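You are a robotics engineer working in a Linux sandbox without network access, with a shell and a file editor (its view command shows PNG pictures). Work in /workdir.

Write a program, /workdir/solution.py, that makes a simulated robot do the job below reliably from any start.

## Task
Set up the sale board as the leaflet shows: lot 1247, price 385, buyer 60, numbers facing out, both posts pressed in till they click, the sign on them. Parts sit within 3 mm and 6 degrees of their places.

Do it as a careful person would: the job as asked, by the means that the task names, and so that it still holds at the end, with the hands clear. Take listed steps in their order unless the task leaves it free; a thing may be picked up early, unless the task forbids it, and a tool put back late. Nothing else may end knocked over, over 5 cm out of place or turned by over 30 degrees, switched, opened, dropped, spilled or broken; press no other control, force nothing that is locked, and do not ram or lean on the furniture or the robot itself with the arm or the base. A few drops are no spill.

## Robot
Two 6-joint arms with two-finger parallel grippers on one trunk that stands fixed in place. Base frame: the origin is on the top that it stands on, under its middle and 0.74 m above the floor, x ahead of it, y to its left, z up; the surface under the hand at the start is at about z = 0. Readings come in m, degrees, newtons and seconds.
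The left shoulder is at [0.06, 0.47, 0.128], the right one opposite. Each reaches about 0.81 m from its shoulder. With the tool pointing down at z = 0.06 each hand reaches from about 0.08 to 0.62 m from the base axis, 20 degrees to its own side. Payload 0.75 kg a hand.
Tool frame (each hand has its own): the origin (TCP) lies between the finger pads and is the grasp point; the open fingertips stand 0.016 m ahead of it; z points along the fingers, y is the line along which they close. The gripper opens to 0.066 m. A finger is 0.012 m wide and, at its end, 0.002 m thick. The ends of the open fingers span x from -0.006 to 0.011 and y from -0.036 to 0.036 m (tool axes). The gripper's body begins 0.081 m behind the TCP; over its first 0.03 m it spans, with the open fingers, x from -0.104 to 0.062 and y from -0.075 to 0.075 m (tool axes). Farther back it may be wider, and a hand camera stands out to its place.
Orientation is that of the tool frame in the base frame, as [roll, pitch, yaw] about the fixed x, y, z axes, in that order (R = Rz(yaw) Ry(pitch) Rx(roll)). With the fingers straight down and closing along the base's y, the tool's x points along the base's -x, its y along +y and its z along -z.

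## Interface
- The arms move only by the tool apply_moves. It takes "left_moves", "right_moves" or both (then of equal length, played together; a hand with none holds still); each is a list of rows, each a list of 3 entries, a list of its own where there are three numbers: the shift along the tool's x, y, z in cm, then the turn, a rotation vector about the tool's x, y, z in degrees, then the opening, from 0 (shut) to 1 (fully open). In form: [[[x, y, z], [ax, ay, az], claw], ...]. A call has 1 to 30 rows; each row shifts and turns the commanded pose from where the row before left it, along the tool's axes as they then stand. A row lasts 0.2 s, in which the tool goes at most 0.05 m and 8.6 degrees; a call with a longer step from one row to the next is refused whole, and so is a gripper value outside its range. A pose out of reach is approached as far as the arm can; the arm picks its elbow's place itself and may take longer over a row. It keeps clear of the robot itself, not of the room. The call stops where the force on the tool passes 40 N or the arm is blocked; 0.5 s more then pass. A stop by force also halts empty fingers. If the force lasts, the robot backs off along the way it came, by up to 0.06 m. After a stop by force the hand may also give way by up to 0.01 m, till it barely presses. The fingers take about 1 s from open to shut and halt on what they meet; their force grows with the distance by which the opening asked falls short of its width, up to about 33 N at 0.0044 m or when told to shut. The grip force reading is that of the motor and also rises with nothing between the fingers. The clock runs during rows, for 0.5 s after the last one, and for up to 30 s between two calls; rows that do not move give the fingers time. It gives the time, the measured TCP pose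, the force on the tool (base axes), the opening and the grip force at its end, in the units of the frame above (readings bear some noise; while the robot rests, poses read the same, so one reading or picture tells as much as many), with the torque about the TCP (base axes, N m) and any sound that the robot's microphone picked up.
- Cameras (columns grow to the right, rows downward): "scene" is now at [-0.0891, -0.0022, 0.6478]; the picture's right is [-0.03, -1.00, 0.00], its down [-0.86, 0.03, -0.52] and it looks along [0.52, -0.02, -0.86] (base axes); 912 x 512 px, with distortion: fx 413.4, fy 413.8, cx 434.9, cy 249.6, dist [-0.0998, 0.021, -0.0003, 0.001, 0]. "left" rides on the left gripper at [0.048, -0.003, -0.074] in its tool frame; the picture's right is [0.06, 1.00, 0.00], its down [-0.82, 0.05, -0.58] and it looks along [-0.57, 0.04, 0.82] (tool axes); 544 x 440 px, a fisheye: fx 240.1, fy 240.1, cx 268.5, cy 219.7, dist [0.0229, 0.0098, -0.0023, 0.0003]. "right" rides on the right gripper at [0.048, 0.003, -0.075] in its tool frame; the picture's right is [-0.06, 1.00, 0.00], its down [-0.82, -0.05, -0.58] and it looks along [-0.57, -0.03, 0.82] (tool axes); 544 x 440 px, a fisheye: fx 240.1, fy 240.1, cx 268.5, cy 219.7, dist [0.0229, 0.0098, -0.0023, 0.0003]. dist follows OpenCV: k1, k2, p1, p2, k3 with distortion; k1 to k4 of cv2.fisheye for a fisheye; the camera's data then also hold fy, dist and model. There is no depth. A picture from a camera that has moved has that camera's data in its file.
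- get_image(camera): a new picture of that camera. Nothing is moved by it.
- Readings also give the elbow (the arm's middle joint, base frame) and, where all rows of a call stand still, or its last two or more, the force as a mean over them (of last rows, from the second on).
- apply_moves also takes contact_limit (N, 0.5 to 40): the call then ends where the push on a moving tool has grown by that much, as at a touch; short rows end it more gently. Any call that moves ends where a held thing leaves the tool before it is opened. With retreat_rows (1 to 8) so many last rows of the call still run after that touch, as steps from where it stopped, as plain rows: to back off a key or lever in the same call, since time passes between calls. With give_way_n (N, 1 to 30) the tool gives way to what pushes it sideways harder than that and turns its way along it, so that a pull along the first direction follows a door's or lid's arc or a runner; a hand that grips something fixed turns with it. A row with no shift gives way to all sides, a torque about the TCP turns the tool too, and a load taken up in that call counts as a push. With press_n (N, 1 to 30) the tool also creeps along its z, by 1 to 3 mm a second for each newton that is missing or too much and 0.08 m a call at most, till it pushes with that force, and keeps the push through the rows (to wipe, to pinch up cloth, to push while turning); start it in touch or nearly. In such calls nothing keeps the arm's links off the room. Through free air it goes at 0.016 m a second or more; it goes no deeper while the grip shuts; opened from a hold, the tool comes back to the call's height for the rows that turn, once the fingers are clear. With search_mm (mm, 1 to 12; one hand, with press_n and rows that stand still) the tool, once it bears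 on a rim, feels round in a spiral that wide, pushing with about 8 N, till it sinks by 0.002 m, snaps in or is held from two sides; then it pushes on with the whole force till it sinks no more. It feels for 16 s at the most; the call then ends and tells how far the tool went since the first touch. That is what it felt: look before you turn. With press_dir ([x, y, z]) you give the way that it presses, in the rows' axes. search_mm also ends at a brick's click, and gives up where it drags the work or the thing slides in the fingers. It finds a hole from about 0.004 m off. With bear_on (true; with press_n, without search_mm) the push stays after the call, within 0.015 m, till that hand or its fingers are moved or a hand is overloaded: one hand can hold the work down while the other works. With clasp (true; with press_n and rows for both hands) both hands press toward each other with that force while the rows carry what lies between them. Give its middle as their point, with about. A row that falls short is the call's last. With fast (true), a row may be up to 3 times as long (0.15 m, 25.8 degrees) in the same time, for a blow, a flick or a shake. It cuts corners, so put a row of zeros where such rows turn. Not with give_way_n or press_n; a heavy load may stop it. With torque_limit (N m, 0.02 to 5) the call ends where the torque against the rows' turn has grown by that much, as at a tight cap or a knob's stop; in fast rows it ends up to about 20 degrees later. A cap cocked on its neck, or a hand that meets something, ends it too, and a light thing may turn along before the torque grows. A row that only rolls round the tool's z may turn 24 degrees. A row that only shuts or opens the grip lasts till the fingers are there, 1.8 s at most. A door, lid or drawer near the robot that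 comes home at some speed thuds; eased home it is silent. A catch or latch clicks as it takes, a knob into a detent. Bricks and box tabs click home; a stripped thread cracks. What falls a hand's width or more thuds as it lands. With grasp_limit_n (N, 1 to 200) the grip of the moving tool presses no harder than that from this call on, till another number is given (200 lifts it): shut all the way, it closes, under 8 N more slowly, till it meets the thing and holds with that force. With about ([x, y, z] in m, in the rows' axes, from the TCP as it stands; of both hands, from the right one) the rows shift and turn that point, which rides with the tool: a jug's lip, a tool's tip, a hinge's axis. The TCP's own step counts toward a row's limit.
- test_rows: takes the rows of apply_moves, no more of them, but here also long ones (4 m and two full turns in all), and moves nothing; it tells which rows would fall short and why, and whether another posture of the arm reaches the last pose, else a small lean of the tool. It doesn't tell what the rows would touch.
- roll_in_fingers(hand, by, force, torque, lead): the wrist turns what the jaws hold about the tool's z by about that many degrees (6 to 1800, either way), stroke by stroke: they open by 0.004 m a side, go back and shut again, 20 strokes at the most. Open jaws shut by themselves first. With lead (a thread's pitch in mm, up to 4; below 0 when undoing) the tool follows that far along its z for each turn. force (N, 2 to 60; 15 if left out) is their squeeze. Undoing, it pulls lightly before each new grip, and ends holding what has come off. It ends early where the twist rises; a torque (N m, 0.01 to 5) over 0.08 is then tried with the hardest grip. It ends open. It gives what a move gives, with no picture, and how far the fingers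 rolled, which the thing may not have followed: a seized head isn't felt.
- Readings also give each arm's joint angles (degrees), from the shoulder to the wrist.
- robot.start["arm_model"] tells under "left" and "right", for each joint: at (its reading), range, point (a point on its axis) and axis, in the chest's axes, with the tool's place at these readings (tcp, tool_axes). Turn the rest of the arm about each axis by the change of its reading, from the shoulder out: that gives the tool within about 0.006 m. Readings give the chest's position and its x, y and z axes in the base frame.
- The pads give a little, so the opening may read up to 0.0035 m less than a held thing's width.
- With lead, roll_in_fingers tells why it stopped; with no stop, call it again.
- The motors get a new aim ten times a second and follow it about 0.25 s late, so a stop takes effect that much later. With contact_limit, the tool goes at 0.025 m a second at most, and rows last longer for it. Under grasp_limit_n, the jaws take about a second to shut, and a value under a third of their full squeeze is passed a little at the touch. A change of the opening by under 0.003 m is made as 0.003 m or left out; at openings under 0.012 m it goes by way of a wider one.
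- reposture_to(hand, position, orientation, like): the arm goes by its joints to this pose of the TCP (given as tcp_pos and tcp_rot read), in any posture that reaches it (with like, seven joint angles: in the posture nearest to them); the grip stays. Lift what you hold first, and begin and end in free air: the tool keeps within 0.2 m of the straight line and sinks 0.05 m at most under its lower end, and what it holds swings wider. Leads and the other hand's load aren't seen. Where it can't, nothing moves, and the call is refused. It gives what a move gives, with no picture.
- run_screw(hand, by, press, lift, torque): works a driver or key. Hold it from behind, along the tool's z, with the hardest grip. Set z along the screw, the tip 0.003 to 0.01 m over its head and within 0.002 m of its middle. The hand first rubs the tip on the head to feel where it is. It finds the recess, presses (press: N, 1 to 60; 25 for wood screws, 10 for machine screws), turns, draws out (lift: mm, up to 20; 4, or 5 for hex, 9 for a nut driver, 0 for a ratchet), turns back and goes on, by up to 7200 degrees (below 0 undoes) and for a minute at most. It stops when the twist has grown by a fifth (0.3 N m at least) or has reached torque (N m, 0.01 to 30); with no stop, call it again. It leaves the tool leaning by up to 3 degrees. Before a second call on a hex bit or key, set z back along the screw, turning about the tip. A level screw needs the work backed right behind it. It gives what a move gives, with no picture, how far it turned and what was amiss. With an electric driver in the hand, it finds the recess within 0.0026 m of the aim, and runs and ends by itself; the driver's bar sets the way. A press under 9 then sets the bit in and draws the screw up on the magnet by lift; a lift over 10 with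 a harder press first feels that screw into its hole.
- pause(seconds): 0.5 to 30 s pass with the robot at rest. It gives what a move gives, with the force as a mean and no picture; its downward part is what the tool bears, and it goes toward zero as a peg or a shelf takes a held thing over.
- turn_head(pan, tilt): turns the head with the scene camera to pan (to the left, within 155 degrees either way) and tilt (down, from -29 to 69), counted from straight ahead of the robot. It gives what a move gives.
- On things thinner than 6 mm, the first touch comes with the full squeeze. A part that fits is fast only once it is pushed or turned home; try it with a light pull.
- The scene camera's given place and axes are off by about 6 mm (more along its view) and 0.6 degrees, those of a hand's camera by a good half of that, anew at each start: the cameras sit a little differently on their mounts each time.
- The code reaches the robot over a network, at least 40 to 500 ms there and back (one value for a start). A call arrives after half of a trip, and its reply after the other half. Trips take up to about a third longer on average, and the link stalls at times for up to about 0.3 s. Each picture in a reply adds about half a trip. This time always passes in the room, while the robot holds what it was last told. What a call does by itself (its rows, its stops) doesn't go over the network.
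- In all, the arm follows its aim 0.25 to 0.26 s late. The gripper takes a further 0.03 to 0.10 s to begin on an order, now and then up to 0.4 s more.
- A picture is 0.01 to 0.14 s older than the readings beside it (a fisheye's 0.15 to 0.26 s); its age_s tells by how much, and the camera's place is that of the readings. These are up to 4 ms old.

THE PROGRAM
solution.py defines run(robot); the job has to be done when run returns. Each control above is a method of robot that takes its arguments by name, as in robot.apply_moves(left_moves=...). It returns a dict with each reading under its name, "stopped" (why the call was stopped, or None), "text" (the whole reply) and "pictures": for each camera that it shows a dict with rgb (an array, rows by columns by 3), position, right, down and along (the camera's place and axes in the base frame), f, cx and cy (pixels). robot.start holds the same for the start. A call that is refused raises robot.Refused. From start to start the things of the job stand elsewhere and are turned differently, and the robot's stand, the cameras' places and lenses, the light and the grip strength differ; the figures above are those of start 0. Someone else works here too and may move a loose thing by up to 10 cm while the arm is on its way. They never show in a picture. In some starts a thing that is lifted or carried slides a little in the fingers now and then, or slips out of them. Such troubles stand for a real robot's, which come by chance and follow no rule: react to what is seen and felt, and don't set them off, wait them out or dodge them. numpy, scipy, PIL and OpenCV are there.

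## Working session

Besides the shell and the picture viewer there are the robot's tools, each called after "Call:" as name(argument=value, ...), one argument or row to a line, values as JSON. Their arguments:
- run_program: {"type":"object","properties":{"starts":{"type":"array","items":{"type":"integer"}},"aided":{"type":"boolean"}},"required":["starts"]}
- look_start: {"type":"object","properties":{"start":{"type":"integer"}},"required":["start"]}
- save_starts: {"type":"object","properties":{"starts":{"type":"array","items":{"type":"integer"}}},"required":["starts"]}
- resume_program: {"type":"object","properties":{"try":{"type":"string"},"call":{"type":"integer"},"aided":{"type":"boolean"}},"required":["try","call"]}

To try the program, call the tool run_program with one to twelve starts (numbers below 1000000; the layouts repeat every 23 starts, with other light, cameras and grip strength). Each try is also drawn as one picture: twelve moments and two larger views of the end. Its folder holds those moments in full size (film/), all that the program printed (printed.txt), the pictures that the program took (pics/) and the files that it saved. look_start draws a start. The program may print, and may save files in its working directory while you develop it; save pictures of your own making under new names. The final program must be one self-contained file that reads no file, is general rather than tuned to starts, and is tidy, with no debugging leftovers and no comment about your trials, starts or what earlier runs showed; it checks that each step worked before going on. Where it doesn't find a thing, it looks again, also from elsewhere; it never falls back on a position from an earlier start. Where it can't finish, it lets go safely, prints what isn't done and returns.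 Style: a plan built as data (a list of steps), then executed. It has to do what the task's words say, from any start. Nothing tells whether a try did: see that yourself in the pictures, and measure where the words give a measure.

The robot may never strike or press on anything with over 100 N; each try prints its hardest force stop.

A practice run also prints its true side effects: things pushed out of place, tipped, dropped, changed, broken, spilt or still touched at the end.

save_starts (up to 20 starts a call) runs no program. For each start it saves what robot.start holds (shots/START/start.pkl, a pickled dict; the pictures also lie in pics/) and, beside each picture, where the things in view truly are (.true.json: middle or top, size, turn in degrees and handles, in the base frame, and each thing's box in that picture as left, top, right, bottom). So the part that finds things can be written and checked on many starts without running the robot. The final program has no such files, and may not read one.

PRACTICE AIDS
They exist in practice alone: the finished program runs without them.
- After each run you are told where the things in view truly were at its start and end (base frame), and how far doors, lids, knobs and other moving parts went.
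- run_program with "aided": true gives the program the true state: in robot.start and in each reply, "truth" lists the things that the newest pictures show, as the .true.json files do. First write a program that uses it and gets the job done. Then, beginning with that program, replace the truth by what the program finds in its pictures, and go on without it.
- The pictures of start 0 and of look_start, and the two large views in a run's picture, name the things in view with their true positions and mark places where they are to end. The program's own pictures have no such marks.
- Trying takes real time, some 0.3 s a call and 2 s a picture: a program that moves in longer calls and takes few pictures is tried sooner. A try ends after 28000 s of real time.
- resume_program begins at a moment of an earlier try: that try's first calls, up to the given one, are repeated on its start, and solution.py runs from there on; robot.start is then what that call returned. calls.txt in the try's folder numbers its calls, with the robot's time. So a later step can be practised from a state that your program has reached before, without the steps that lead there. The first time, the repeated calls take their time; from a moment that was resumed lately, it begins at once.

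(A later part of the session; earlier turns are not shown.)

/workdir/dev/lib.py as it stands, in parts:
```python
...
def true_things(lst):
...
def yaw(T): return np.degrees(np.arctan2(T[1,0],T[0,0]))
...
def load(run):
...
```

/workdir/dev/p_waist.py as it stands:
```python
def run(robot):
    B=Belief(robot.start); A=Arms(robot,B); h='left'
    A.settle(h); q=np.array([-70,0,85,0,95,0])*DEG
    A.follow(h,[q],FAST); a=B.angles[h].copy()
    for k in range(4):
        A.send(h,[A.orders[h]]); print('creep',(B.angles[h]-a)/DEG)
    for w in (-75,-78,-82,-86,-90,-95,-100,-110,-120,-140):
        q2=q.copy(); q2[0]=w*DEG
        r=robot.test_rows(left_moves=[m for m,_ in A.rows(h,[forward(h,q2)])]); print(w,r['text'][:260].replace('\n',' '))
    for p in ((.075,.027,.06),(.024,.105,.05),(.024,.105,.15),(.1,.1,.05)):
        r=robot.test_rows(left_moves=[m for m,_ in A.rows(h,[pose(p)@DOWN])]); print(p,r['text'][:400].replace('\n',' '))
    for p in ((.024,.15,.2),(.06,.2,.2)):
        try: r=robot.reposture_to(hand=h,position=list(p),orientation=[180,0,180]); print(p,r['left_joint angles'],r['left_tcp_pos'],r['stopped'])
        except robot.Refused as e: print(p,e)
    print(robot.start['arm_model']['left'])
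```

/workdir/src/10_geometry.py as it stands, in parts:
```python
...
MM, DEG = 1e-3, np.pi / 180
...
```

```bash
cd /workdir && cat src/30_view.py src/35_digits.py
```

```text
# ---------------------------------------------------------------- pictures

# Where a pixel may show each paint, by the logarithms of red and of blue over green, and by its green.
HUES = dict(mat=lambda r, b, g: (r < -.13) & (b < .03) & (g > 30),
            wood=lambda r, b, g: (b < -.2) & (r > .03 - .25 * b),
            white=lambda r, b, g: (abs(r + .03) < .11) & (abs(b + .055) < .125) & (g > 70),
            yellow=lambda r, b, g: (b < -.24) & (r > -.08) & (r < .07 - .22 * b),
            blue=lambda r, b, g: (r < -.15) & (b > .08),
            red=lambda r, b, g: (r > .3) & (b > -.25),
            brass=lambda r, b, g: (r > .05) & (b < -.45),
            pine=lambda r, b, g: (r > 0) & (r < .34) & (b < -.15) & (b > -.8),
            robot=lambda r, b, g: (g < 70) & (abs(r) < .3) & (abs(b) < .3))
RANDOM = np.random.default_rng(0)
EASED = 1 * MM

Marks = namedtuple('Marks', 'points pixels normals changes doubts shares')
Fit = namedtuple('Fit', 'pose u information count edges fill')


class View:
    """A picture with its lens, its colours balanced on the green mat. `eye` is its camera's pose."""

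    def __init__(self, camera, picture, balances, mat=None):
        self.camera, self.fisheye, self.k = camera, picture['model'] == 'fisheye', np.array(picture['dist'], float)
        self.focal, self.centre = np.array([picture['f'], picture['fy']]), np.array([picture['cx'], picture['cy']])
        axes = Rotation.from_matrix(np.c_[picture['right'], picture['down'], picture['along']])
        self.eye = self.told = pose(picture['position'], axes.as_matrix())
        rgb = cv2.GaussianBlur(picture['rgb'].astype(np.float32), (0, 0), .7) + 1
        r, g, b = rgb.transpose(2, 0, 1)
        green = (g * g > 1.25 * r * b) & (g > 1.05 * r) & (g > b) & (g > 40)
        if green.mean() > (.2 if camera in balances else .02):
            balances[camera] = (PALETTE[MAT, 0] / np.median(rgb[green], 0)).astype(np.float32)
        self.rgb = rgb * balances.get(camera, 1)
        r, g, b = self.rgb.transpose(2, 0, 1)
        r, b = np.log(r / g), np.log(b / g)
        self.hues = np.array([HUES[paint](r, b, g) for paint in PAINTS])
        self.size, self.slopes, self.mat = np.array(g.shape[::-1]), {}, mat

    def project(self, points):
        """The pixels of points in the base frame; those outside the field get pixels far off."""
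        p, k = (points - self.eye[:3, 3]) @ self.eye[:3, :3], self.k
        inside = p[..., 2:] > (.47 if self.fisheye else .4) * norm(p)[..., None]
        xy = p[..., :2] / np.where(inside, p[..., 2:], 1)
        r2 = (xy * xy).sum(-1, keepdims=True) + 1e-18
        if self.fisheye:
            angle = np.arctan(np.sqrt(r2))
            xy = xy * angle * np.polyval([*k[::-1], 1], angle * angle) / np.sqrt(r2)
        else:
            xy = xy * (np.polyval([k[4], k[1], k[0], 1], r2) + 2 * (xy @ k[[3, 2]])[..., None]) + r2 * k[[3, 2]]
        return np.where(inside, xy * self.focal + self.centre, -1e4)

    def rays(self, pixels):
        matrix = np.array([[self.focal[0], 0, self.centre[0]], [0, self.focal[1], self.centre[1]], [0, 0, 1]])
        xy = (cv2.fisheye if self.fisheye else cv2).undistortPoints(pixels[:, None].astype(float), matrix, self.k)
        return unit(np.c_[xy[:, 0], np.ones(len(xy))]) @ self.eye[:3, :3].T

    def on_level(self, rays, height):
        """Where rays meet the level at that height."""
        return self.eye[:3, 3] + rays * (height - self.eye[2, 3]) / np.minimum(rays[..., 2:], -1e-3)

    def over_mat(self, points):
        return ((points > self.mat.min(0)) & (points < self.mat.max(0)))[..., :2].all(-1)

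    def holds(self, pixels, margin=4):
        return ((pixels > margin) & (pixels < self.size - 1 - margin)).all(-1)

    def cells(self, pixels):
        """The rows and columns of pixels, for indexing."""
        nearest = np.clip(np.round(pixels), 0, self.size - 1).astype(int)
        return nearest[..., 1], nearest[..., 0]

    def colours(self, pixels):
        x, y = np.moveaxis(pixels.astype(np.float32), -1, 0)
        return cv2.remap(self.rgb, x, y, cv2.INTER_LINEAR, borderMode=cv2.BORDER_REPLICATE)

    def slope(self, blur):
        if blur not in self.slopes:
            soft = cv2.GaussianBlur(self.rgb, (0, 0), blur)
            self.slopes[blur] = np.dstack([cv2.Sobel(soft, -1, 1, 0), cv2.Sobel(soft, -1, 0, 1)]) * (blur / 8)
        return self.slopes[blur]

    def cover(self, corners):
        """The pixels that a convex solid covers."""
        chords = corners[:, None, None] + np.linspace(0, .5, 7)[:, None] * (corners - corners[:, None])[:, :, None]
        pixels = self.project(chords.reshape(-1, 3))
        pixels, mask = pixels[pixels[:, 0] > -1e3], np.zeros(self.size[::-1], np.uint8)
        if len(pixels) > 2:
            cv2.fillConvexPoly(mask, cv2.convexHull(np.round(pixels).astype(np.int32)), 1)
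        return cv2.dilate(mask, np.ones((5, 5), np.uint8)) > 0


def anneal(score, first, jitter, rounds):
    """Hill climbing by a swarm, in steps that halve from round to round; gives the swarm, the best first."""
    swarm = first
    for n in range(rounds):
        best = swarm[np.argsort(-score(swarm, n))[:len(first) // 25]]
        swarm = np.vstack([best, *(best + RANDOM.normal(size=(12,) + best.shape) * jitter / 2 ** n)])
    return swarm[np.argsort(-score(swarm, rounds))]


def edge_marks(view, shape, T, others):
    """Points on those edges of a shape that should show, each with the change of colour expected across it,
    the variance of its place and its share in fixing the shape along each of the shape's axes."""
    origin, focal = view.eye[:3, 3], view.focal[0]
    a, b, one, other = shape.edges.transpose(1, 0, 2)
    eye = apply(inv(T), origin)[0]
    facing = (((eye - a) * one).sum(1) > 0).astype(int) + (((eye - a) * other).sum(1) > 0)
    rim = np.arange(len(a)) >= len(shape.edge_paints)
    shown = (facing == 1) | (facing == 2) & (rim | ((one * other).sum(1) < .8))
    lengths = shown * norm(np.cross(unit(eye - a), unit(eye - b))) * focal
    counts = np.diff(np.round(np.cumsum(lengths / 4)), prepend=0).astype(int)
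    edge = np.repeat(np.arange(len(a)), counts)
    along = (np.arange(len(edge)) - np.repeat(np.cumsum(counts) - counts, counts) + .5) / counts[edge]
    bisector, grazed = one + other, unit(np.cross(b - a, eye - a))
    grazed = np.where(facing[:, None] == 1, grazed * np.sign((grazed * bisector).sum(1))[:, None], unit(bisector))
    eased = EASED * (grazed - 2 * bisector / norm(bisector)[:, None] ** 2)
    points = (a + eased)[edge] + (b - a)[edge] * along[:, None]
    inside = view.holds(view.project(apply(T, points)))
    edge, points = edge[inside], points[inside]

    spots, tangents = apply(T, points), unit((b - a)[edge]) @ T[:3, :3].T
    rays, ranges, pixels = unit(spots - origin), norm(spots - origin), view.project(spots)
    across = unit(np.cross(rays, tangents))
    normals = unit(view.project(spots + 1e-5 * tangents) - pixels)[:, ::-1] * (-1, 1)
    normals *= np.sign(((view.project(spots + 1e-5 * across) - pixels) * normals).sum(1))[:, None]
    fan = unit(rays + np.array([0, 2, -2])[:, None, None] * across / focal)
    depth, owner, _, colour = (v.reshape(3, len(edge), *v.shape[1:])
                               for v in Solids([(shape, T)] + others).cast(origin, fan.reshape(-1, 3)))
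    colour[(owner < 0) & ~view.over_mat(view.on_level(fan, 0))] = ROOM_COLOUR
    hidden = (depth[0] < ranges - 1.5 * MM) | ((owner > 0) & (depth < ranges))[1:].any(0)
    rim = rim[edge]
    hidden |= rim & ((depth < ranges - 12 * MM) | (owner > 0))[1:].any(0)
    inward = (np.cross(T[:3, 2], tangents) * across).sum(1) > 0
    colour[1, rim & inward] *= .6
    colour[2, rim & ~inward] *= .6
    step, grey = colour[1] - colour[2], unit(unit(colour[1]) + unit(colour[2]))
    changes = unit(.4 * (step * grey).sum(1)[:, None] * grey + 225 * (unit(colour[1]) - unit(colour[2])))
    keep = ~hidden & (norm(step) > 35)
    doubts = .4 ** 2 + np.bincount(edge[keep], minlength=len(a))[edge] * (.25 ** 2 + (.2 * MM * focal / ranges) ** 2)
    shares = (1 - unit(b - a)[edge] ** 2) * np.where((owner[1] == 0) != (owner[2] == 0), 1, .4)[:, None]
    return Marks(*(v[keep] for v in (points, pixels, normals, changes, doubts, shares)))


def find_edges(view, marks, reach):
    """For each mark: the pixel of the best matching edge across it, and how plain that edge is (0 to 1)."""
    steps = np.arange(-reach - 1, reach + 1.1, .5)
    across = marks.pixels[:, None] + steps[:, None] * marks.normals[:, None]
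    tangents = marks.normals[:, None, ::-1] * (-1, 1)
    profile = (sum(view.colours(across + s * tangents) for s in (-1.3, 0, 1.3)) * marks.changes[:, None]).sum(2) / 3
    slope, steps = profile[:, 2:] - profile[:, :-2], steps[2:-2]
    before, here, after = slope[:, :-2], slope[:, 1:-1], slope[:, 2:]
    worth = ((here >= before) & (here > after)) * np.clip(here, 0, 25) * np.exp(-.5 * (steps / (.8 * reach)) ** 2)
    best = np.arange(len(worth)), worth.argmax(1)
    bow = np.minimum(before[best] - 2 * here[best] + after[best], -1e-6)
    offsets = steps[best[1]] + .25 * np.clip((before[best] - after[best]) / bow, -1, 1)
    return marks.pixels + offsets[:, None] * marks.normals, np.clip((here[best] - 2) / 10, 0, 1) * (worth[best] > 0)


def colour_fill(view, shape, T, others):
    """The share of a shape's pixels that have the paint expected there, or None if too little of it shows."""
    spots = apply(T, np.vstack([RANDOM.dirichlet(np.full(len(corners), 2 / len(corners)), 150) @ corners
                                for corners in shape.corners]))
    pixels = view.project(spots)
    _, owner, paint, _ = Solids([(shape, T)] + others).cast(view.eye[:3, 3], unit(spots - view.eye[:3, 3]))
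    own = view.holds(pixels) & (owner == 0)
    return view.hues[(paint[own], *view.cells(pixels[own]))].mean() if own.sum() > 25 else None


def fit_shape(view, shape, T, others, root, guess=None):
    """Fits the pose T @ twist(root @ u) to the picture, where u is standard normal beforehand."""
    def pixels_at(u, points):
        return view.project(apply(T @ twist(u @ root.T), points))

    def sensitivity(u, marks):
        moved = pixels_at(u + 1e-4 * np.eye(6), marks.points) - pixels_at(u, marks.points)
        return np.clip((moved * marks.normals).sum(-1).T / 1e-4, -300, 300)

    def match(swarm, n):
        slopes = view.slope(2 ** int(np.clip(np.log2(spread) - 1 - n, 0, 3)))
        wanted = (few.normals[:, :, None] * few.changes[:, None]).reshape(-1, 6)
        pixels = pixels_at(swarm, few.points)
        found = np.tanh((slopes[view.cells(pixels)] * wanted).sum(-1) / 12) * view.holds(pixels)
        return found.mean(1) - .003 * (swarm ** 2).sum(1)

    u = np.zeros(6) if guess is None else np.linalg.solve(root, untwist(inv(T) @ guess))
    marks = edge_marks(view, shape, T @ twist(root @ u), others)
    if len(marks.points) < 8:
        return None
    spread = np.percentile(norm(sensitivity(u, marks)), 80)
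    if guess is None and spread > 1.8:
        few = Marks(*(v[::1 + len(marks.points) // 150] for v in marks))
        u = anneal(match, np.vstack([u, 1.2 * RANDOM.normal(size=(600, 6))]), .6, int(min(np.log2(spread), 4)) + 1)[0]
    for reach in (4, 3, 2):
        marks = edge_marks(view, shape, T @ twist(root @ u), others)
        if len(marks.points) < 8:
            return None
        found, plain = find_edges(view, marks, reach)
        misses, J, step = ((marks.pixels - found) * marks.normals).sum(1), sensitivity(u, marks), np.zeros(6)
        for _ in range(6):
            weights = plain / marks.doubts / (1 + ((misses + J @ step) / (.4 * reach)) ** 2) ** 2
            information = J.T * weights @ J
            step = -np.linalg.solve(information + np.eye(6), J.T * weights @ misses + u)
        u = u + step
    T = T @ twist(root @ u)
    met = (plain > .15) & (abs(misses + J @ step) < 1 + .25 * MM * view.focal[0] / norm(T[:3, 3] - view.eye[:3, 3]))
    edges = ((met @ marks.shares + 3 * met.mean()) / (marks.shares.sum(0) + 3)).min()
    fill = colour_fill(view, shape, T, others)
    return None if fill is None else Fit(T, u, information, len(met), edges, fill)


def likely_poses(view, shape, rest, known):
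    """Poses on the mat, the likeliest first, at which a shape explains pixels that the known bodies don't."""
    covered, evidence = np.zeros(view.hues.shape, bool), np.zeros(view.hues.shape, np.float32)
    for body, T in known:
        for corners, paint in zip(body.corners, body.paints):
            covered[paint] |= view.cover(apply(T, corners))
    covered[WHITE] |= ~view.cover(view.mat)
    size = np.sort(shape.high - shape.low)
    inset = min(size[0] / 5, 10 * MM)
    for paint in set(shape.paints):
        signs = np.where(view.hues[paint] & ~covered[paint], 1., np.where(covered.any(0), 0., -1.))
        evidence[paint] = cv2.GaussianBlur(signs, (0, 0), 1)
    pixels = np.argwhere(evidence[shape.paints[0]] > 0)[:, ::-1]
    if len(pixels) < 15:
        return []
    middle = apply(rest, shape.middle)[0]
    spots = view.on_level(view.rays(pixels[RANDOM.integers(len(pixels), size=20000)]), middle[2])
    spots = spots[view.over_mat(spots)][:3000, :2]
    if len(spots) < 100:
        return []

    a, b, one, other = np.repeat(shape.edges[:len(shape.edge_paints)], 3, 0).transpose(1, 0, 2)
    points, paints = a + (b - a) * np.resize([.17, .5, .83], len(a))[:, None], np.repeat(shape.edge_paints, 3)
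    outward, lengths = inset * unit(one + other), np.sqrt(norm(b - a))

    def poses_of(swarm):
        return pose(swarm * (1, 1, 0)) @ turn(2, swarm[:, 2]) @ shift(*-middle[:2]) @ rest

    def match(swarm, _):
        T = poses_of(swarm)
        toward = apply(inv(T), view.eye[:3, 3]) - points
        outline = lengths * (((toward * one).sum(-1) > 0) != ((toward * other).sum(-1) > 0))
        inner, outer = (view.project(apply(T, points + s * outward)) for s in (-1, 1))
        gains = 1.5 * evidence[(paints, *view.cells(inner))] - evidence[(paints, *view.cells(outer))]
        return (gains * outline * view.holds(inner)).sum(1) / outline.sum(1)

    jitter = np.array([2 * inset, 2 * inset, 6 * inset / size[2]])
    swarm = anneal(match, np.c_[spots, RANDOM.uniform(-np.pi, np.pi, len(spots))], jitter, 3)
    swarm, picks = swarm[match(swarm, 0) > .4], []
    while len(swarm) and len(picks) < 8:
        picks.append(swarm[0])
        swarm = swarm[(norm(swarm[:, :2] - swarm[0, :2]) > 3 * inset) | (np.cos(swarm[:, 2] - swarm[0, 2]) < .9)]
    return poses_of(np.array(picks)) if picks else []
# ---------------------------------------------------------------- reading the blocks

# The printed digits as bitmaps of 22 rows by 16 columns.
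FONT = {'0': '07e01ff03ff83ffc7c3c7c3e781e781e781ef81ef81ef81e781e781e781e781e783e7c3c3ffc1ff80ff003c0',
        '1': '03c007e01fe03fe07be073e043e003e003e003e003e003e003e003e003e003e003e003e07fff7fff7fff0000',
        '2': '07e01ff83ffc3e3e7c1e781e001e001e003c007c00f801f003e007c00f801e003c007c007ffe7ffe7ffe0000',
        '3': '0fe01ff83ffc7c7c783e701e001e003c003c03f803f003f8007c003e001e001ef01ef81e7c3e7ffc3ff80fe0',
        '4': '007800fc00fc01fc03fc03bc073c0e3c0e3c1c3c183c383c703c703cf87effffffff007c003c003c003c0018',
        '5': '3ff87ffc7ff8780078007800780078007ff07ff87ffc783e003e001e001e001e001e703e7c7c7ff83ff00fe0',
        '6': '07f01ff81ffc3ffe7c3e7c0078007800fbf8fffcfffefc3ef81ef81ff81f781f7c1e7c3e3ffe1ffc0ff803e0',
        '7': '3ff87ffe7ffe3ffe003c003c0078007800f001e001e003c003c007c0078007800f800f000f000f000f000600',
        '8': '0fe01ff83ffc7c3e783e781e781e7c3e3e7c1ff81ff83ffc7c3e781ef81ef81ff81f781e7c3e3ffc1ff807e0',
        '9': '07e01ff83ffc7c7c783e781ef81ef81e781e781e7c3e3ffe3ffe0f9e001e001e001e783c7c7c3ff81ff00fc0'}
GLYPHS = {digit: np.pad(np.unpackbits(np.frombuffer(bytes.fromhex(bits), np.uint8)).reshape(22, 16), 4).astype(float)
          for digit, bits in FONT.items()}
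DIGITS = dict(white='1247', yellow='3589', blue='06')
# The four ways in which a block fills the same space, and its two printed faces, each with the size of a bitmap's cell.
TURNOVERS = np.array([np.eye(4), turn(2, np.pi)] + [shift(z=56 * MM) @ turn(axis, np.pi) for axis in (0, 1)])
PRINTS = ((shift(0, -.2 * MM, 56 * MM), .61 * MM), (shift(0, -9 * MM, 34.7 * MM) @ turn(0, 90 * DEG), 1.5 * MM))


def read_print(view, paint, T, face, cell, others):
    """How finely a face of the block at T is resolved, and for each digit its log odds against a blank face."""
    origin, P = view.eye[:3, 3], T @ face
    rows, columns = np.indices((30, 24))
    local = apply(face, np.c_[columns.ravel() - 11.5, 14.5 - rows.ravel(), np.zeros(rows.size)] * cell)
    spots, axes = apply(T, local), view.project(apply(P, np.array([[0, 0, 0], [cell, 0, 0], [0, -cell, 0]])))
    if unit(origin - P[:3, 3]) @ P[:3, 2] < .15 or not view.holds(axes).all():
        return 0, 0
    pixels, pitch = view.project(spots), (axes[1:] - axes[0]).T
    haze = np.linalg.inv(pitch.T @ pitch) * 1.2 ** 2 + .4 ** 2 * np.eye(2)
    blur = np.sqrt(np.diag(haze))
    border = abs(face[:3, :2]) @ (1.3 * blur * cell + .5 * MM) - abs(face[:3, 2])
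    usable = (abs(local - BLOCKS[paint].middle) < (BLOCKS[paint].high - BLOCKS[paint].middle - border)).all(1)
    usable &= view.holds(pixels)
    hidden = others.cast(origin, unit(spots - origin))[0] < norm(spots - origin) - 2 * MM
    usable &= cv2.dilate(hidden.reshape(30, 24).astype(np.uint8), np.ones((5, 5))).ravel() == 0
    if usable.mean() < .3 or view.hues[(list(PAINTS).index(paint), *view.cells(pixels[usable]))].mean() < .15:
        return 0, 0

    red = view.colours(pixels[None, usable])[0, :, 0]
    ink = red / (.6 * np.percentile(red, 95) + 60) if paint == 'blue' else -red / np.percentile(red, 85)
    shading = np.linalg.qr(np.c_[np.ones(rows.size), rows.ravel(), columns.ravel()][usable])[0]
    ink = ink - shading @ (shading.T @ ink)
    offsets = np.moveaxis(np.indices((17, 17))[::-1] - 8, 0, -1)
    slides = np.array(list(itertools.product(*np.outer(.5 * blur + .8 * MM / cell, [-1, -.5, 0, .5, 1]))))
    kernels = [np.exp(-.5 * ((offsets - s) @ np.linalg.inv(haze) * (offsets - s)).sum(-1)) for s in slides]
    glyphs = np.dstack([GLYPHS[digit] for digit in DIGITS[paint]])
    models = np.array([cv2.filter2D(glyphs, -1, k / k.sum(), borderType=0).reshape(rows.size, -1)[usable].T
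                       for k in kernels])
    models -= models @ shading @ shading.T
    gains = np.clip(models @ ink / ((models ** 2).sum(-1) + 1e-9), .35, 1.1)
    misfits = ((ink - gains[..., None] * models) ** 2).mean(-1).min(0)
    detail = usable.sum() / (2 * np.pi * np.sqrt(np.linalg.det(haze)) + 12)
    return detail, detail / 2 * np.log((ink.var() + .04 ** 2) / (misfits + .04 ** 2))
```

```bash
cd /workdir && cat src/40_belief.py
```

```text
# ---------------------------------------------------------------- what is where

SHAPES = dict(board=BOARD, leaflet=LEAFLET, sign=SIGN, holder=HOLDER, post=POST, **BLOCKS)
STOCK = dict(board=1, leaflet=1, sign=1, holder=1, post=2, **{paint: len(DIGITS[paint]) for paint in DIGITS})
LIGHT = ('sign', 'post', *DIGITS)
# The seats that a thing offers to each kind of thing.
SEATS = dict(holder=dict(post=[shift(x * MM, 0, 4 * MM) for x in (-28, 28)]),
             board=dict(post=[shift(x * MM, y * MM, (z - POST_DEPTH) * MM) for x, y, z in HOLES],
                        sign=[shift(0, HOLES[0][1] * MM, (HOLES[0][2] - POST_DEPTH + POST_SHOULDER) * MM)],
                        **{paint: [shift(x * MM, y * MM, (z - POCKET_DEPTH) * MM) for x, y, z in row]
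                           for paint, row in POCKETS.items()}))


def spread(x, y, z, about_x, about_y, about_z):
    return np.array([x * MM, y * MM, z * MM, about_x * DEG, about_y * DEG, about_z * DEG])


def on_table(millimetres, degrees):
    return spread(millimetres, millimetres, .2, .15, .15, degrees)


SCENE_ERROR, MOUNT_ERROR = spread(5, 5, 9, .6, .6, .6), spread(2.5, 2.5, 5, .4, .4, .4)
JOINT_ERROR = np.array([.8, .8, .8, 2.5, 2.5, 2.5]) * DEG
SAG_ERROR = np.array([.01, .15, .2, 1.2, 1.2, .01]) * DEG
SLACK = np.array([.08, .08, .1, .22, .22, .22]) * DEG


def weight_moments(hand, q):
    """The moments (N m) of the arm's own weight about its joints."""
    _, shoulder, elbow, roll, pitch, _, _ = links(hand, q)
    masses = [(.8, shoulder @ pose(.7 * ELBOW)), (.8, elbow @ shift(z=.15)), (.9, pitch @ shift(z=.09))]
    moments = np.zeros(q.shape)
    for joint, frame, axis, first in ((1, shoulder, 1, 0), (2, elbow, 1, 1), (3, roll, 2, 2), (4, pitch, 1, 2)):
        lever = sum(mass * (at - frame)[..., :3, 3] for mass, at in masses[first:])
        moments[..., joint] = (np.cross(lever, -9.8 * UP) * frame[..., :3, axis]).sum(-1)
    return moments


def tool_reading(reply, hand):
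    return pose(reply[hand + '_tcp_pos'], Rotation.from_euler('xyz', reply[hand + '_tcp_rot'], True).as_matrix())


def convincing(kind, fit, more=0):
    least_edges, least_fill = dict(leaflet=(.45, .5), post=(.5, .45), sign=(.55, .25)).get(kind, (.55, .5))
    return fit.edges > least_edges + more and fit.fill > least_fill and fit.u @ fit.u < 40


def find_on_mat(view, kind, rests, known):
    """The best fit of a thing to pixels that no known body explains: its pose laid flat, and as fitted."""
    shape, solids, fits = SHAPES[kind], Solids(known), []
    size = norm(shape.high - shape.low)
    for rest in rests:
        for T in likely_poses(view, shape, rest, known):
            root = carry(inv(T) @ pose(apply(T, shape.middle)[0])) * spread(
                2 + 15 * size, 2 + 15 * size, 3, .7, .7, 2 + .5 / size)
            fit = fit_shape(view, shape, T, known, root)
            if fit and fit.count >= 18 and convincing(kind, fit, .1) and solids.distance(
                    apply(fit.pose, shape.centres)).min() > 3 * MM:
                fits.append((fit.edges + .3 * fit.fill, fit, rest))
    if not fits:
        return None
    _, fit, rest = max(fits, key=lambda entry: entry[0])
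    flat = fit.pose @ inv(rest)
    return shift(*flat[:2, 3]) @ turn(2, np.arctan2(flat[1, 0], flat[0, 0])) @ rest, fit.pose


class Thing:
    """A thing, posed relative to its parent: the table (None), a hand or another thing."""

    def __init__(self, kind, row):
        self.kind, self.shape, self.row = kind, SHAPES[kind], row
        self.parent, self.relative, self.prints = None, np.eye(4), {}
        self.found = self.upset = False

    @property
    def known(self):
        return self.found and (not isinstance(self.parent, Thing) or self.parent.known)

    def odds(self):
        """The log odds of each of a block's digits (columns) in each of its turnovers (rows)."""
        odds = np.zeros((len(TURNOVERS), len(DIGITS[self.kind]))) - [[0], [0], [3], [3]]
        for (turnover, _), (_, read) in self.prints.items():
            odds[turnover] += read
        return odds


class Belief:
    """A Kalman filter. Its state has rows of six: the scene camera's error; for each arm the errors of its
    camera's mount, of its joints' zeros, of their sag and of their slack; then each thing's error."""

    ARM_ROWS = dict(left=1, right=5)

    def __init__(self, start):
        kinds = [kind for kind, count in STOCK.items() for _ in range(count)]
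        self.stock = [Thing(kind, 9 + n) for n, kind in enumerate(kinds)]
        self.board, self.leaflet, _, holder, *posts = self.stock[:6]
        self.balances, self.mat, self.looks = {}, None, dict.fromkeys(HANDS, 0)
        self.angles, self.openings, self.mounts = {}, {}, {}
        errors = np.concatenate([SCENE_ERROR] + 2 * [MOUNT_ERROR, JOINT_ERROR, SAG_ERROR, SLACK])
        self.x, self.P = np.zeros((9 + len(kinds), 6)), np.diag(np.pad(errors, (0, 6 * len(kinds))) ** 2)
        self.read(start)
        for hand in HANDS:
            self.mounts[hand] = inv(tool_reading(start, hand)) @ View(hand, start['pictures'][hand], self.balances).told
        for post, seat in zip(posts, SEATS['holder']['post']):
            self.set(post, holder, seat, spread(.5, .5, .5, .7, .7, .1))

    @property
    def things(self):
        return [thing for thing in self.stock if thing.known]

    def read(self, reply):
        """Takes in the arms' readings; the slack of an arm that has moved is known less well."""
        for hand in HANDS:
            angles = inverse(hand, tool_reading(reply, hand))
            kept = np.exp(-norm(angles - self.angles.get(hand, angles)) / .6)
            row = self.ARM_ROWS[hand] + 3
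            span = slice(6 * row, 6 * row + 6)
            self.x[row] *= kept
            self.P[span] *= kept
            self.P[:, span] *= kept
            self.P[span, span] += (1 - kept ** 2) * np.diag(SLACK ** 2)
            self.angles[hand], self.openings[hand] = angles, reply[hand + '_gripper_width']

    def joint_error(self, hand, q, x=None):
        x, row = self.x if x is None else x, self.ARM_ROWS[hand]
        return x[..., row + 1, :] + x[..., row + 2, :] * weight_moments(hand, q) + x[..., row + 3, :]

    def joints(self, hand, x=None):
        return self.angles[hand] + self.joint_error(hand, self.angles[hand], x)

    def where(self, what, x=None):
        """The true pose of a thing, of a hand's tool or of the table (None)."""
        x = self.x if x is None else x
        if what is None:
            return np.eye(4)
        if what in HANDS:
            return forward(what, self.joints(what, x))
        return self.where(what.parent, x) @ what.relative @ twist(x[..., what.row, :])

    def eye(self, view, x):
        if view.camera in HANDS:
            return self.where(view.camera, x) @ self.mounts[view.camera] @ twist(x[..., self.ARM_ROWS[view.camera], :])
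        return view.told @ twist(x[..., 0, :])

    def all(self, kind):
        return [thing for thing in self.things if thing.kind == kind]

    def bodies(self, without=()):
        """Every thing and the robot, without the given things and arms."""
        bodies = [(thing.shape, self.where(thing)) for thing in self.things if thing not in without]
        for hand in set(HANDS) - set(without):
            bodies += arm_bodies(hand, self.joints(hand), self.openings[hand])
        return bodies + [(BODY, np.eye(4))]

    def linearise(self, function):
        """A pose that depends on the state, its derivative and a square root of its covariance."""
        T = function(self.x)
        H = untwist(inv(T) @ function(self.x + 1e-6 * np.eye(self.x.size).reshape(-1, *self.x.shape))).T / 1e-6
        return T, H, np.linalg.cholesky(H @ self.P @ H.T + np.diag(spread(.05, .05, .05, .02, .02, .02) ** 2))

    def absorb(self, H, root, u, information):
        gain = np.linalg.solve(root, H @ self.P).T
        self.x += (gain @ u).reshape(-1, 6)
        self.P -= gain @ (np.eye(6) - np.linalg.inv(np.eye(6) + information)) @ gain.T
        for thing in self.stock:
            thing.relative = thing.relative @ twist(self.x[thing.row])
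        self.x[9:] = 0

    def loosen(self, thing, amount, frame=None):
        """Adds doubt to a thing's pose, along and about the axes of a frame (else the base's, at its middle)."""
        T, span = self.where(thing), slice(6 * thing.row, 6 * thing.row + 6)
        root = carry(inv(T) @ (pose(apply(T, thing.shape.middle)[0]) if frame is None else frame)) * amount
        self.P[span, span] += root @ root.T

    def set(self, thing, parent, relative, amount):
        """Gives a thing a pose that owes nothing to what was known of it."""
        span = slice(6 * thing.row, 6 * thing.row + 6)
        thing.parent, thing.relative, thing.found = parent, relative, True
        self.P[span] = self.P[:, span] = 0
        self.loosen(thing, amount)

    def hand_over(self, thing, parent):
        """Gives a thing another parent and keeps what is known of its pose."""
        thing.relative, H, _ = self.linearise(lambda x: inv(self.where(parent, x)) @ self.where(thing, x))
        thing.parent, F = parent, np.eye(self.x.size)
        F[6 * thing.row:6 * thing.row + 6] = H
        self.P = F @ self.P @ F.T

    def insist(self, function, amount):
        """Takes in that a pose which depends on the state is the identity, within an amount."""
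        T, H, root = self.linearise(function)
        A = root / amount[:, None]
        self.absorb(H, root, np.linalg.solve(np.eye(6) + A.T @ A, A.T @ (untwist(inv(T)) / amount)), A.T @ A)

    def fit(self, view, shape, where, others, guess=None):
        """Fits a shape whose pose depends on the state; gives the fit and what it takes to absorb it."""
        view.eye = self.eye(view, self.x)
        T, H, root = self.linearise(lambda x: inv(self.eye(view, x)) @ where(x))
        return fit_shape(view, shape, view.eye @ T, others, root, guess), H, root

    def track(self, view, thing, guess=None):
        """Fits a thing and, if the fit convinces, corrects the state by it. Gives None for a hidden thing."""
        fit, H, root = self.fit(view, thing.shape, lambda x: self.where(thing, x), self.bodies([thing]), guess)
        thing.fit = fit  #dev
        if fit is None or fit.count < 14:
            return None
        if convincing(thing.kind, fit):
            self.absorb(H, root, fit.u, fit.information)
        return fit

    def follow(self, view, thing):
        """Whether a thing shows at or near its place. One that has plainly left it is lost."""
        fit, covariance = self.track(view, thing), self.P.copy()
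        if fit is None or convincing(thing.kind, fit):
            return fit is not None
        if thing.parent in HANDS:
            self.loosen(thing, spread(6, .5, 6, 1, 15, 1), self.where(thing.parent))
        else:
            self.loosen(thing, spread(2, 2, 5, 3, 3, 3) if thing.parent else on_table(7, .6 / norm(thing.shape.high)))
        wider = self.track(view, thing)
        note('miss', view.camera, thing.kind, thing.row, [f and (f.count, round(f.edges, 2), round(f.fill, 2), round(f.u @ f.u)) for f in (fit, wider)])  #dev
        if wider and convincing(thing.kind, wider):
            return True
        self.P = covariance
        if thing.parent not in HANDS and thing is not self.leaflet and (
                fit.fill < .25 and fit.count > 20 or fit.edges < .45 and fit.count > 70 and thing.parent is None):
            self.lose(thing)
        return False

    def lose(self, thing):
        note('lost', thing.kind, thing.row)  #dev
        thing.parent, thing.prints, thing.found, thing.upset = None, {}, False, thing.kind in LIGHT

    def discover(self, view, thing):
        """Seeks a missing thing on the mat; one that was upset also lying down, and in the vacant seats."""
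        view.eye = self.eye(view, self.x)
        rests = resting_poses(thing.shape)[::2] if thing.upset else [np.eye(4)]
        if found := find_on_mat(view, thing.kind, rests, self.bodies()):
            self.set(thing, None, found[0], on_table(25, 15))
            self.track(view, thing, found[1])
            note('found', view.camera, thing.kind, thing.row, found[0][:3, 3], found[0][2, :3], round(thing.fit.edges, 2), round(thing.fit.fill, 2)) if thing.fit else 0  #dev
            return True
        for parent in self.things if thing.upset else ():
            for seat in SEATS.get(parent.kind, {}).get(thing.kind, ()):
                if not any(other.parent is parent and norm((other.relative - seat)[:3, 3]) < .01 for other in self.things):
                    self.set(thing, parent, seat, spread(.7, .7, 2, 1, 1, 1))
                    fit = self.track(view, thing)
                    if fit and convincing(thing.kind, fit):
                        return True
                    thing.parent, thing.found = None, False
        return False

    def observe(self, view):
        """Follows the known things, seeks the missing ones and reads the blocks; gives the things seen."""
        if view.camera in HANDS:
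            self.angles[view.camera] = inverse(view.camera, view.told @ inv(self.mounts[view.camera]))
            self.looks[view.camera] += 1
            if self.looks[view.camera] <= 2:
                self.learn_fingers(view)
        stock, absent = [thing for thing in self.stock if thing is not self.leaflet or view.camera == 'scene'], set()
        seen = [thing for thing in stock if thing.known and self.follow(view, thing)]
        for thing in stock:
            if not thing.found and thing.kind not in absent:
                seen.append(thing) if self.discover(view, thing) else absent.add(thing.kind)
        for thing in seen:
            if thing.kind in DIGITS:
                self.read_block(view, thing)
        return seen

    def read_block(self, view, block):
        """Reads a block's faces where this picture shows them more finely than those before."""
        view.eye, T, others = self.eye(view, self.x), self.where(block), Solids(self.bodies([block]))
        for key in np.ndindex(len(TURNOVERS), len(PRINTS)):
            detail, read = read_print(view, block.kind, T @ TURNOVERS[key[0]], *PRINTS[key[1]], others)
            if detail > .95 * block.prints.get(key, (0, 0))[0]:
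                block.prints[key] = detail, read

    def identify(self, paint, digit):
        """The block that bears a digit, its turnover, the log odds of this and the block next most likely."""
        blocks, column = self.all(paint), DIGITS[paint].index(digit)
        odds, cases = [block.odds() for block in blocks], {}
        for columns in itertools.permutations(range(len(DIGITS[paint])), len(blocks)):
            total = sum(table[:, k].max() for table, k in zip(odds, columns))
            found = {(None, 0): total}
            if column in columns:
                n = columns.index(column)
                found = {(blocks[n], k): total + v - odds[n][:, column].max() for k, v in enumerate(odds[n][:, column])}
            cases.update({case: max(value, cases.get(case, -np.inf)) for case, value in found.items()})
        ranked = sorted(cases, key=cases.get, reverse=True) + [(None, 0)]
        return *ranked[0], cases[ranked[0]] - cases[ranked[1]], ranked[1][0]

    def learn_fingers(self, view):
        """Corrects the camera's mount by the outlines of its hand's fingertips."""
        hand = view.camera
        for side in (-1, 1):
            slide = shift(y=side * self.openings[hand] / 2)
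            rest = Shape([(corners, 'robot') for corners in FINGERS[side].corners[1:]])
            others = self.bodies([hand]) + [(rest, self.where(hand) @ slide)]
            fit, H, root = self.fit(view, FINGERTIPS[side], lambda x: self.where(hand, x) @ slide, others)
            if fit and fit.edges > .6:
                self.absorb(H, root, fit.u, fit.information / 2)

    def learn_mat(self, view):
        """The mat's rectangle, from the green pixels that hang together with its middle."""
        green = cv2.morphologyEx(view.hues[MAT].astype(np.uint8), cv2.MORPH_OPEN, np.ones((5, 5), np.uint8))
        _, labels, stats, _ = cv2.connectedComponentsWithStats(green)
        large = stats[:, cv2.CC_STAT_AREA] > .1 * stats[1:, cv2.CC_STAT_AREA].max()
        spots = view.on_level(view.rays(np.argwhere(large[labels] & (labels > 0))[::5, ::-1]), 0)
        (x0, y0, _), (x1, y1, _) = np.percentile(spots, (.1, 99.9), 0) / MM
        self.mat = view.mat = box(x0, x1, y0, y1, 0, 0)[::2]
```

```bash
cd /workdir && cat dev/hook.py dev/lib.py dev/build.py dev/n.sh dev/tile.py; ls dev runs/013_start7 runs/013_start7/pics
```

```text
# ================= development hook (not in the final program) =================
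import pickle as _pickle, time as _time, traceback as _traceback
_LOG = []
_STATE = {}


class _Logged:
    def __init__(self, robot):
        self._robot, self.start, self.Refused = robot, self._strip(robot.start), robot.Refused
        self._note('start', {}, robot.start)

    def _strip(self, reply):
        return {k: v for k, v in reply.items() if k != 'truth'}

    def _note(self, name, kw, reply):
        r = dict(reply) if isinstance(reply, dict) else reply
        if isinstance(r, dict) and r.get('pictures'):
            r['pictures'] = {c: {k: (None if k == 'rgb' else v) for k, v in p.items()} for c, p in r['pictures'].items()}
        _LOG.append((name, kw, r))
        _STATE['n'] = len(_LOG) - 1
        if isinstance(r, dict):
            _STATE['t'] = r.get('t', _STATE.get('t'))
            if 'truth' in r: _STATE['truth'] = r['truth']

    def __getattr__(self, name):
        def call(**kw):
            try:
                reply = getattr(self._robot, name)(**kw)
            except self.Refused as e:
                self._note(name, kw, 'REFUSED ' + str(e)); note('REFUSED', name, e)
                raise
            self._note(name, kw, reply)
            odd = {k: v for k, v in reply.items() if (k in ('stopped', 'heard') or 'reach' in k) and v}
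            if odd: note(name, odd)
            if len(_LOG) % 100 == 0: _pickle.dump(_LOG, open('log.pkl', 'wb'))
            return self._strip(reply)
        return call


def note(*a):
    with open('notes.txt', 'a') as f: print('[%s t=%s]' % (_STATE.get('n'), _STATE.get('t')), *a, file=f)


_WORDS = dict(zero='0', one='1', two='2', three='3', four='4', five='5', six='6', seven='7', eight='8', nine='9')


def audit(job, camera, seen):
    _STATE['job'] = job
    b = job.belief
    _STATE.setdefault('snaps', []).append((_STATE['n'], camera, b.x.copy(), {h: b.where(h) for h in HANDS}, [(t.kind, t.row, b.where(t), t in seen, t.parent if t.parent in HANDS else t.parent and t.parent.kind) for t in b.things]))


_run = run


def run(robot):
    np.set_printoptions(precision=2, suppress=True, linewidth=200)
    t0 = _time.process_time()
    try:
        _run(_Logged(robot))
    except Exception:
        print(_traceback.format_exc())
    finally:
        print('calls', len(_LOG), 'pictures', sum(1 for e in _LOG if e[0] == 'get_image'), 't', _STATE.get('t'), 'cpu %.0f' % (_time.process_time() - t0))
        _pickle.dump(_LOG, open('log.pkl', 'wb')); _pickle.dump(_STATE.get('snaps'), open('snaps.pkl', 'wb'))
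import glob,sys,time,pickle,json
sys.path.insert(0,'/workdir/dev')
for _f in sorted(glob.glob('/workdir/src/*.py')): exec(compile(open(_f).read(),_f,'exec'))
NOTES=[]
def note(*a): NOTES.append(a)
np.set_printoptions(precision=2,suppress=True,linewidth=200)
WORDS=dict(zero='0',one='1',two='2',three='3',four='4',five='5',six='6',seven='7',eight='8',nine='9')
def true_things(lst):
    out=[]
    for t in lst:
        n=t['name']; d=None
        if n.startswith('figure') and n.split()[1] in WORDS:
            d=WORDS[n.split()[1]]; k=[p for p in DIGITS if d in DIGITS[p]][0]
        else: k={'stepped board':'board','red sign':'sign','brass post':'post','post holder':'holder','leaflet':'leaflet'}.get(n)
        if k and t['centre'][1]<.62: out.append((k,d,shift(*t['centre'][:2],t['foot_top_z'][0])@turn(2,t['yaw']*DEG),t))
    return out
def shot_truth(i):
    out={}
    for c in ['scene','left','right']:
        for e in true_things(json.load(open(f'/workdir/shots/{i}/pics/000_{c}.true.json'))['things']): out[e[0],e[1],tuple(np.round(e[2][:2,3],2))]=e
    return list(out.values())
def yaw(T): return np.degrees(np.arctan2(T[1,0],T[0,0]))
def overlay(view,belief,k=1,things=None):
    im=cv2.resize(np.clip(view.rgb[:,:,::-1],0,255).astype(np.uint8),None,fx=k,fy=k,interpolation=cv2.INTER_CUBIC)
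    view.eye=belief.eye(view,belief.x)
    for t in things or belief.things:
        m=edge_marks(view,t.shape,belief.where(t),belief.bodies([t]))
        if len(m.points)==0: continue
        f,p=find_edges(view,m,2); good=(p>.15)&(norm(f-m.pixels)<1.1)
        for uv,g in zip(m.pixels,good): cv2.circle(im,tuple(np.round(((uv+.5)*k-.5)*16).astype(int)),12,(255,0,255) if g else (0,0,255),-1,cv2.LINE_AA,4)
    return im
from tile import tile
def load(run):
    d=f'/workdir/runs/{run}'; L=pickle.load(open(d+'/log.pkl','rb')); files=sorted(glob.glob(d+'/pics/*.png'),key=lambda f:int(f.split('/')[-1].split('_')[0])); k=3
    for n,kw,r in L:
        if isinstance(r,dict):
            for c,p in (r.get('pictures') or {}).items():
                if p['rgb'] is not None: p['rgb']=cv2.imdecode(p['rgb'],1); continue
                if n=='start': p['file']=d+f'/pics/000_{c}.png'
                else: p['file']=files[k]; k+=1; assert c in p['file']
                p['rgb']=cv2.imread(p['file'])[:,:,::-1]
    return L
def audit(*a): pass
"""build.py [final] [probe file]: lines ending in '#dev' are dropped in the final program"""
import glob,sys,re
parts=[open(f).read().strip('\n') for f in sorted(glob.glob('/workdir/src/*.py'))]
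s='\n\n\n'.join(parts)+'\n'
if 'final' in sys.argv: s=''.join(l for l in s.splitlines(True) if not l.rstrip().endswith('#dev'))
else:
    for f in sys.argv[1:]: s+='\n\n'+open(f).read()
    s+=open('/workdir/dev/hook.py').read()
open('/workdir/solution.py','w').write(s); compile(s,'solution.py','exec'); print(len(s.splitlines()),'lines')
#!/bin/bash
# n.sh RUN START [grep args]: the notes of a try
f=/workdir/runs/$(printf %03d $1)_start$2/notes.txt; shift 2
sed 's/np.float64(\([^)]*\))/\1/g; s/  */ /g' $f | cut -c1-${W:-230} | grep "${@:-.}"
import sys,cv2,numpy as np
def tile(ims,cols=3):
    h=max(i.shape[0] for i in ims); w=max(i.shape[1] for i in ims)
    ims=[cv2.copyMakeBorder(i,0,h-i.shape[0],0,w-i.shape[1],0) for i in ims]
    while len(ims)%cols: ims.append(ims[0]*0)
    return np.vstack([np.hstack(ims[k:k+cols]) for k in range(0,len(ims),cols)])
if __name__=='__main__':
    ims=[]
    for f in sys.argv[2:]:
        i=cv2.imread(f); cv2.putText(i,f.split('/')[-1],(4,16),0,.55,(0,0,255),1); ims.append(i)
    cv2.imwrite('/workdir/dev/v.png',tile(ims,int(sys.argv[1])))
dev:
build.py
e1.py
e2.py
e3.py
e4.py
fake.py
feas.py
feas2.py
feas3.py
fitlib.py
fk.py
font.txt
g1.py
g2.py
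g3.py
g4.py
glyphs.pkl
hook.py
kin.py
lib.py
m0.png
m1.png
m2.png
m3.png
m4.png
m5.png
mont.py
n.sh
p_survey.py
p_waist.py
pl1.py
pl2.py
plot.py
probe_base.py
reach.py
replay.py
s1.py
s2.py
s3.py
s4.py
s5.py
t1.py
t10.py
t11.py
t12.py
t2.py
t3.py
t4.py
t5.py
t6.py
t7.py
t8.py
t9.py
tile.py
v.png
v45.png
v57.png
views.pkl
views2.pkl
views3.pkl
vis.py

runs/013_start7:
calls.txt
film
film.png
log.pkl
notes.txt
pics
printed.txt
snaps.pkl
solution.py

runs/013_start7/pics:
000_left.json
000_left.png
000_right.json
000_right.png
000_scene.json
000_scene.png
006_scene.json
006_scene.png
009_right.json
009_right.png
011_left.json
011_left.png
014_left.json
014_left.png
019_scene.json
019_scene.png
021_left.json
021_left.png
024_scene.json
024_scene.png
026_left.json
026_left.png
029_scene.json
029_scene.png
031_left.json
031_left.png
034_scene.json
034_scene.png
036_left.json
036_left.png
039_scene.json
039_scene.png
041_left.json
041_left.png
044_scene.json
044_scene.png
046_left.json
046_left.png
049_scene.json
049_scene.png
051_left.json
051_left.png
```

```bash
cd /workdir && dev/n.sh 13 7 | head -20; cat > dev/a1.py <<'E'
from lib import *
L=load('013_start7'); S=pickle.load(open('/workdir/runs/013_start7/snaps.pkl','rb'))
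for i in range(6,16):
    n,kw,r=L[i]
    print(i,n,{k:(len(v) if isinstance(v,list) else v) for k,v in kw.items()}, r.get('left_tcp_pos'),r.get('left_tcp_rot'),r.get('left_gripper_width'),r.get('left_wrist_force'),r.get('stopped'))
for n,c,x,tools,th in S[:4]:
    print(n,c,'x',x[1]*np.repeat([1000,1/DEG],3),x[2]/DEG,x[3]/DEG, tools['left'][:3,3]*1000)
    print('   ',[(k,np.round(T[:3,3]*1000).tolist(),round(yaw(T))) for k,row,T,seen,p in th if k=='white'])
for k,d,T,t in true_things(L[0][2]['truth']['things'] if 'things' in L[0][2]['truth'] else L[0][2]['truth']):
    if k=='white': print(d,T[:3,3]*1000,yaw(T))
E
cd dev && python a1.py; python tile.py 2 ../runs/013_start7/pics/011_left.png ../runs/013_start7/pics/014_left.png
```

```text
[5 t=7.2] found scene board 9 [ 0.3 -0.05 0. ] [0. 0. 1.] 0.94 0.93
[5 t=7.2] found scene leaflet 10 [ 0.58 -0.38 0. ] [0. 0. 1.] 0.8 0.68
[5 t=7.2] found scene sign 11 [0.52 0.24 0. ] [0. 0. 1.] 1.0 0.56
[5 t=7.2] found scene holder 12 [ 0.37 -0.4 0. ] [0. 0. 1.] 0.94 0.98
[5 t=7.2] found scene white 15 [ 0.15 -0.09 0. ] [0. 0. 1.] 1.0 1.0
[5 t=7.2] found scene white 16 [ 0.48 -0.07 0. ] [0. 0. 1.] 1.0 0.96
[5 t=7.2] found scene white 17 [0.14 0.27 0. ] [0. 0. 1.] 0.86 1.0
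[5 t=7.2] found scene white 18 [ 0.31 -0.47 0. ] [0. 0. 1.] 0.88 0.93
[5 t=7.2] found scene yellow 19 [0.25 0.39 0. ] [0. 0. 1.] 1.0 1.0
[5 t=7.2] found scene yellow 20 [ 0.28 -0.25 0. ] [0. 0. 1.] 1.0 1.0
[5 t=7.2] found scene yellow 21 [0.37 0.34 0. ] [0. 0. 1.] 0.83 1.0
[5 t=7.2] found scene yellow 22 [0.3 0.28 0. ] [0. 0. 1.] 0.93 0.99
[5 t=7.2] found scene blue 23 [ 0.16 -0.29 0. ] [0. 0. 1.] 0.98 0.99
[5 t=7.2] found scene blue 24 [0.27 0.19 0. ] [0. 0. 1.] 0.87 0.69
[5 t=7.2] ===== the 1 of the lot
[7 t=16.5] miss right yellow 21 [(22, 0.5, 0.92, 3), (23, 0.9, 0.9, 2)]
[7 t=16.5] plan 1.2 [(0, 'l', 24, 0.4), (1, 'l', 24, 0.8)]
[10 t=23.9] apply_moves {'stopped': 'stopped in row 5 (left hand): the force on the tool passed its limit at 44 N (the readings are from after the stop); the commanded pose is now the measured one'}
[11 t=23.9] miss left white 17 [(70, 0.01, 0.88, 0), (86, 0.19, 0.72, 2)]
[11 t=23.9] TROUBLE the white does not show where it should
6 apply_moves {'right_moves': 16} [0.2493, 0.47, 0.3046] [-179.8, -0.6, 179.7] 0.066 [2.4, 1.2, 1.4] None
7 get_image {'camera': 'right'} None None None None None
8 apply_moves {'left_moves': 13} [0.158, 0.2457, 0.0915] [-180.0, -20.0, 123.2] 0.0299 [1.2, -1.1, 4.4] None
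9 get_image {'camera': 'left'} None None None None None
10 apply_moves {'left_moves': 5} [0.1363, 0.2389, 0.065] [-176.4, -17.5, 124.6] 0.0299 [-1.4, 1.5, -4.4] stopped in row 5 (left hand): the force on the tool passed its limit at 44 N (the readings are from after the stop); the commanded pose is now the measured one
11 get_image {'camera': 'left'} None None None None None
12 reposture_to {'hand': 'left', 'position': 3, 'like': 7, 'orientation': 3} [0.1364, 0.2386, 0.0652] [-176.3, -17.4, 124.6] 0.0299 [-1.1, 3.9, -0.1] None
13 apply_moves {'left_moves': 13} [0.2593, 0.4591, 0.3077] [-177.1, 2.9, 179.4] 0.0299 [1.0, -0.8, -5.1] None
14 apply_moves {'right_moves': 16} [0.2594, 0.4593, 0.3087] [-177.1, 3.1, 179.5] 0.0299 [1.1, -0.9, -3.4] None
15 get_image {'camera': 'scene'} None None None None None
5 scene x [0. 0. 0. 0. 0. 0.] [0. 0. 0. 0. 0. 0.] [0. 0. 0. 0. 0. 0.] [250.  470.4 305.3]
    [('white', [153.0, -88.0, 0.0], -106), ('white', [481.0, -71.0, 0.0], 144), ('white', [140.0, 271.0, -0.0], 123), ('white', [305.0, -474.0, -0.0], 64)]
7 right x [0. 0. 0. 0. 0. 0.] [0. 0. 0. 0. 0. 0.] [0. 0. 0. 0. 0. 0.] [249.3 470.  304.6]
    [('white', [156.0, -94.0, 0.0], -106), ('white', [484.0, -78.0, 0.0], 143), ('white', [144.0, 264.0, -0.0], 123), ('white', [308.0, -481.0, 0.0], 64)]
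9 left x [ 2.62  0.07  1.62  0.2   0.02 -0.02] [ 0.66  0.3  -0.    3.17  2.97  1.16] [ 0.    0.04 -0.    0.02 -0.18  0.  ] [165.48 260.92  92.75]
    [('white', [155.0, -95.0, 0.0], -105), ('white', [483.0, -75.0, 0.0], 144), ('white', [138.0, 263.0, 0.0], 124), ('white', [312.0, -480.0, 0.0], 65)]
11 left x [ 2.57  0.13  1.76  0.27  0.04 -0.06] [0.59 0.27 0.08 3.06 3.05 1.06] [ 0.    0.03 -0.02 -0.25 -0.04  0.  ] [142.52 253.75  65.89]
    [('white', [155.0, -95.0, 0.0], -105), ('white', [483.0, -74.0, 0.0], 144), ('white', [138.0, 263.0, 0.0], 124), ('white', [312.0, -480.0, 0.0], 65)]
1 [141. 260.   0.] 124.0
7 [484. -80.   0.] 142.0
4 [156. -97.   0.] 74.0
2 [ 310. -484.    0.] -115.0
```

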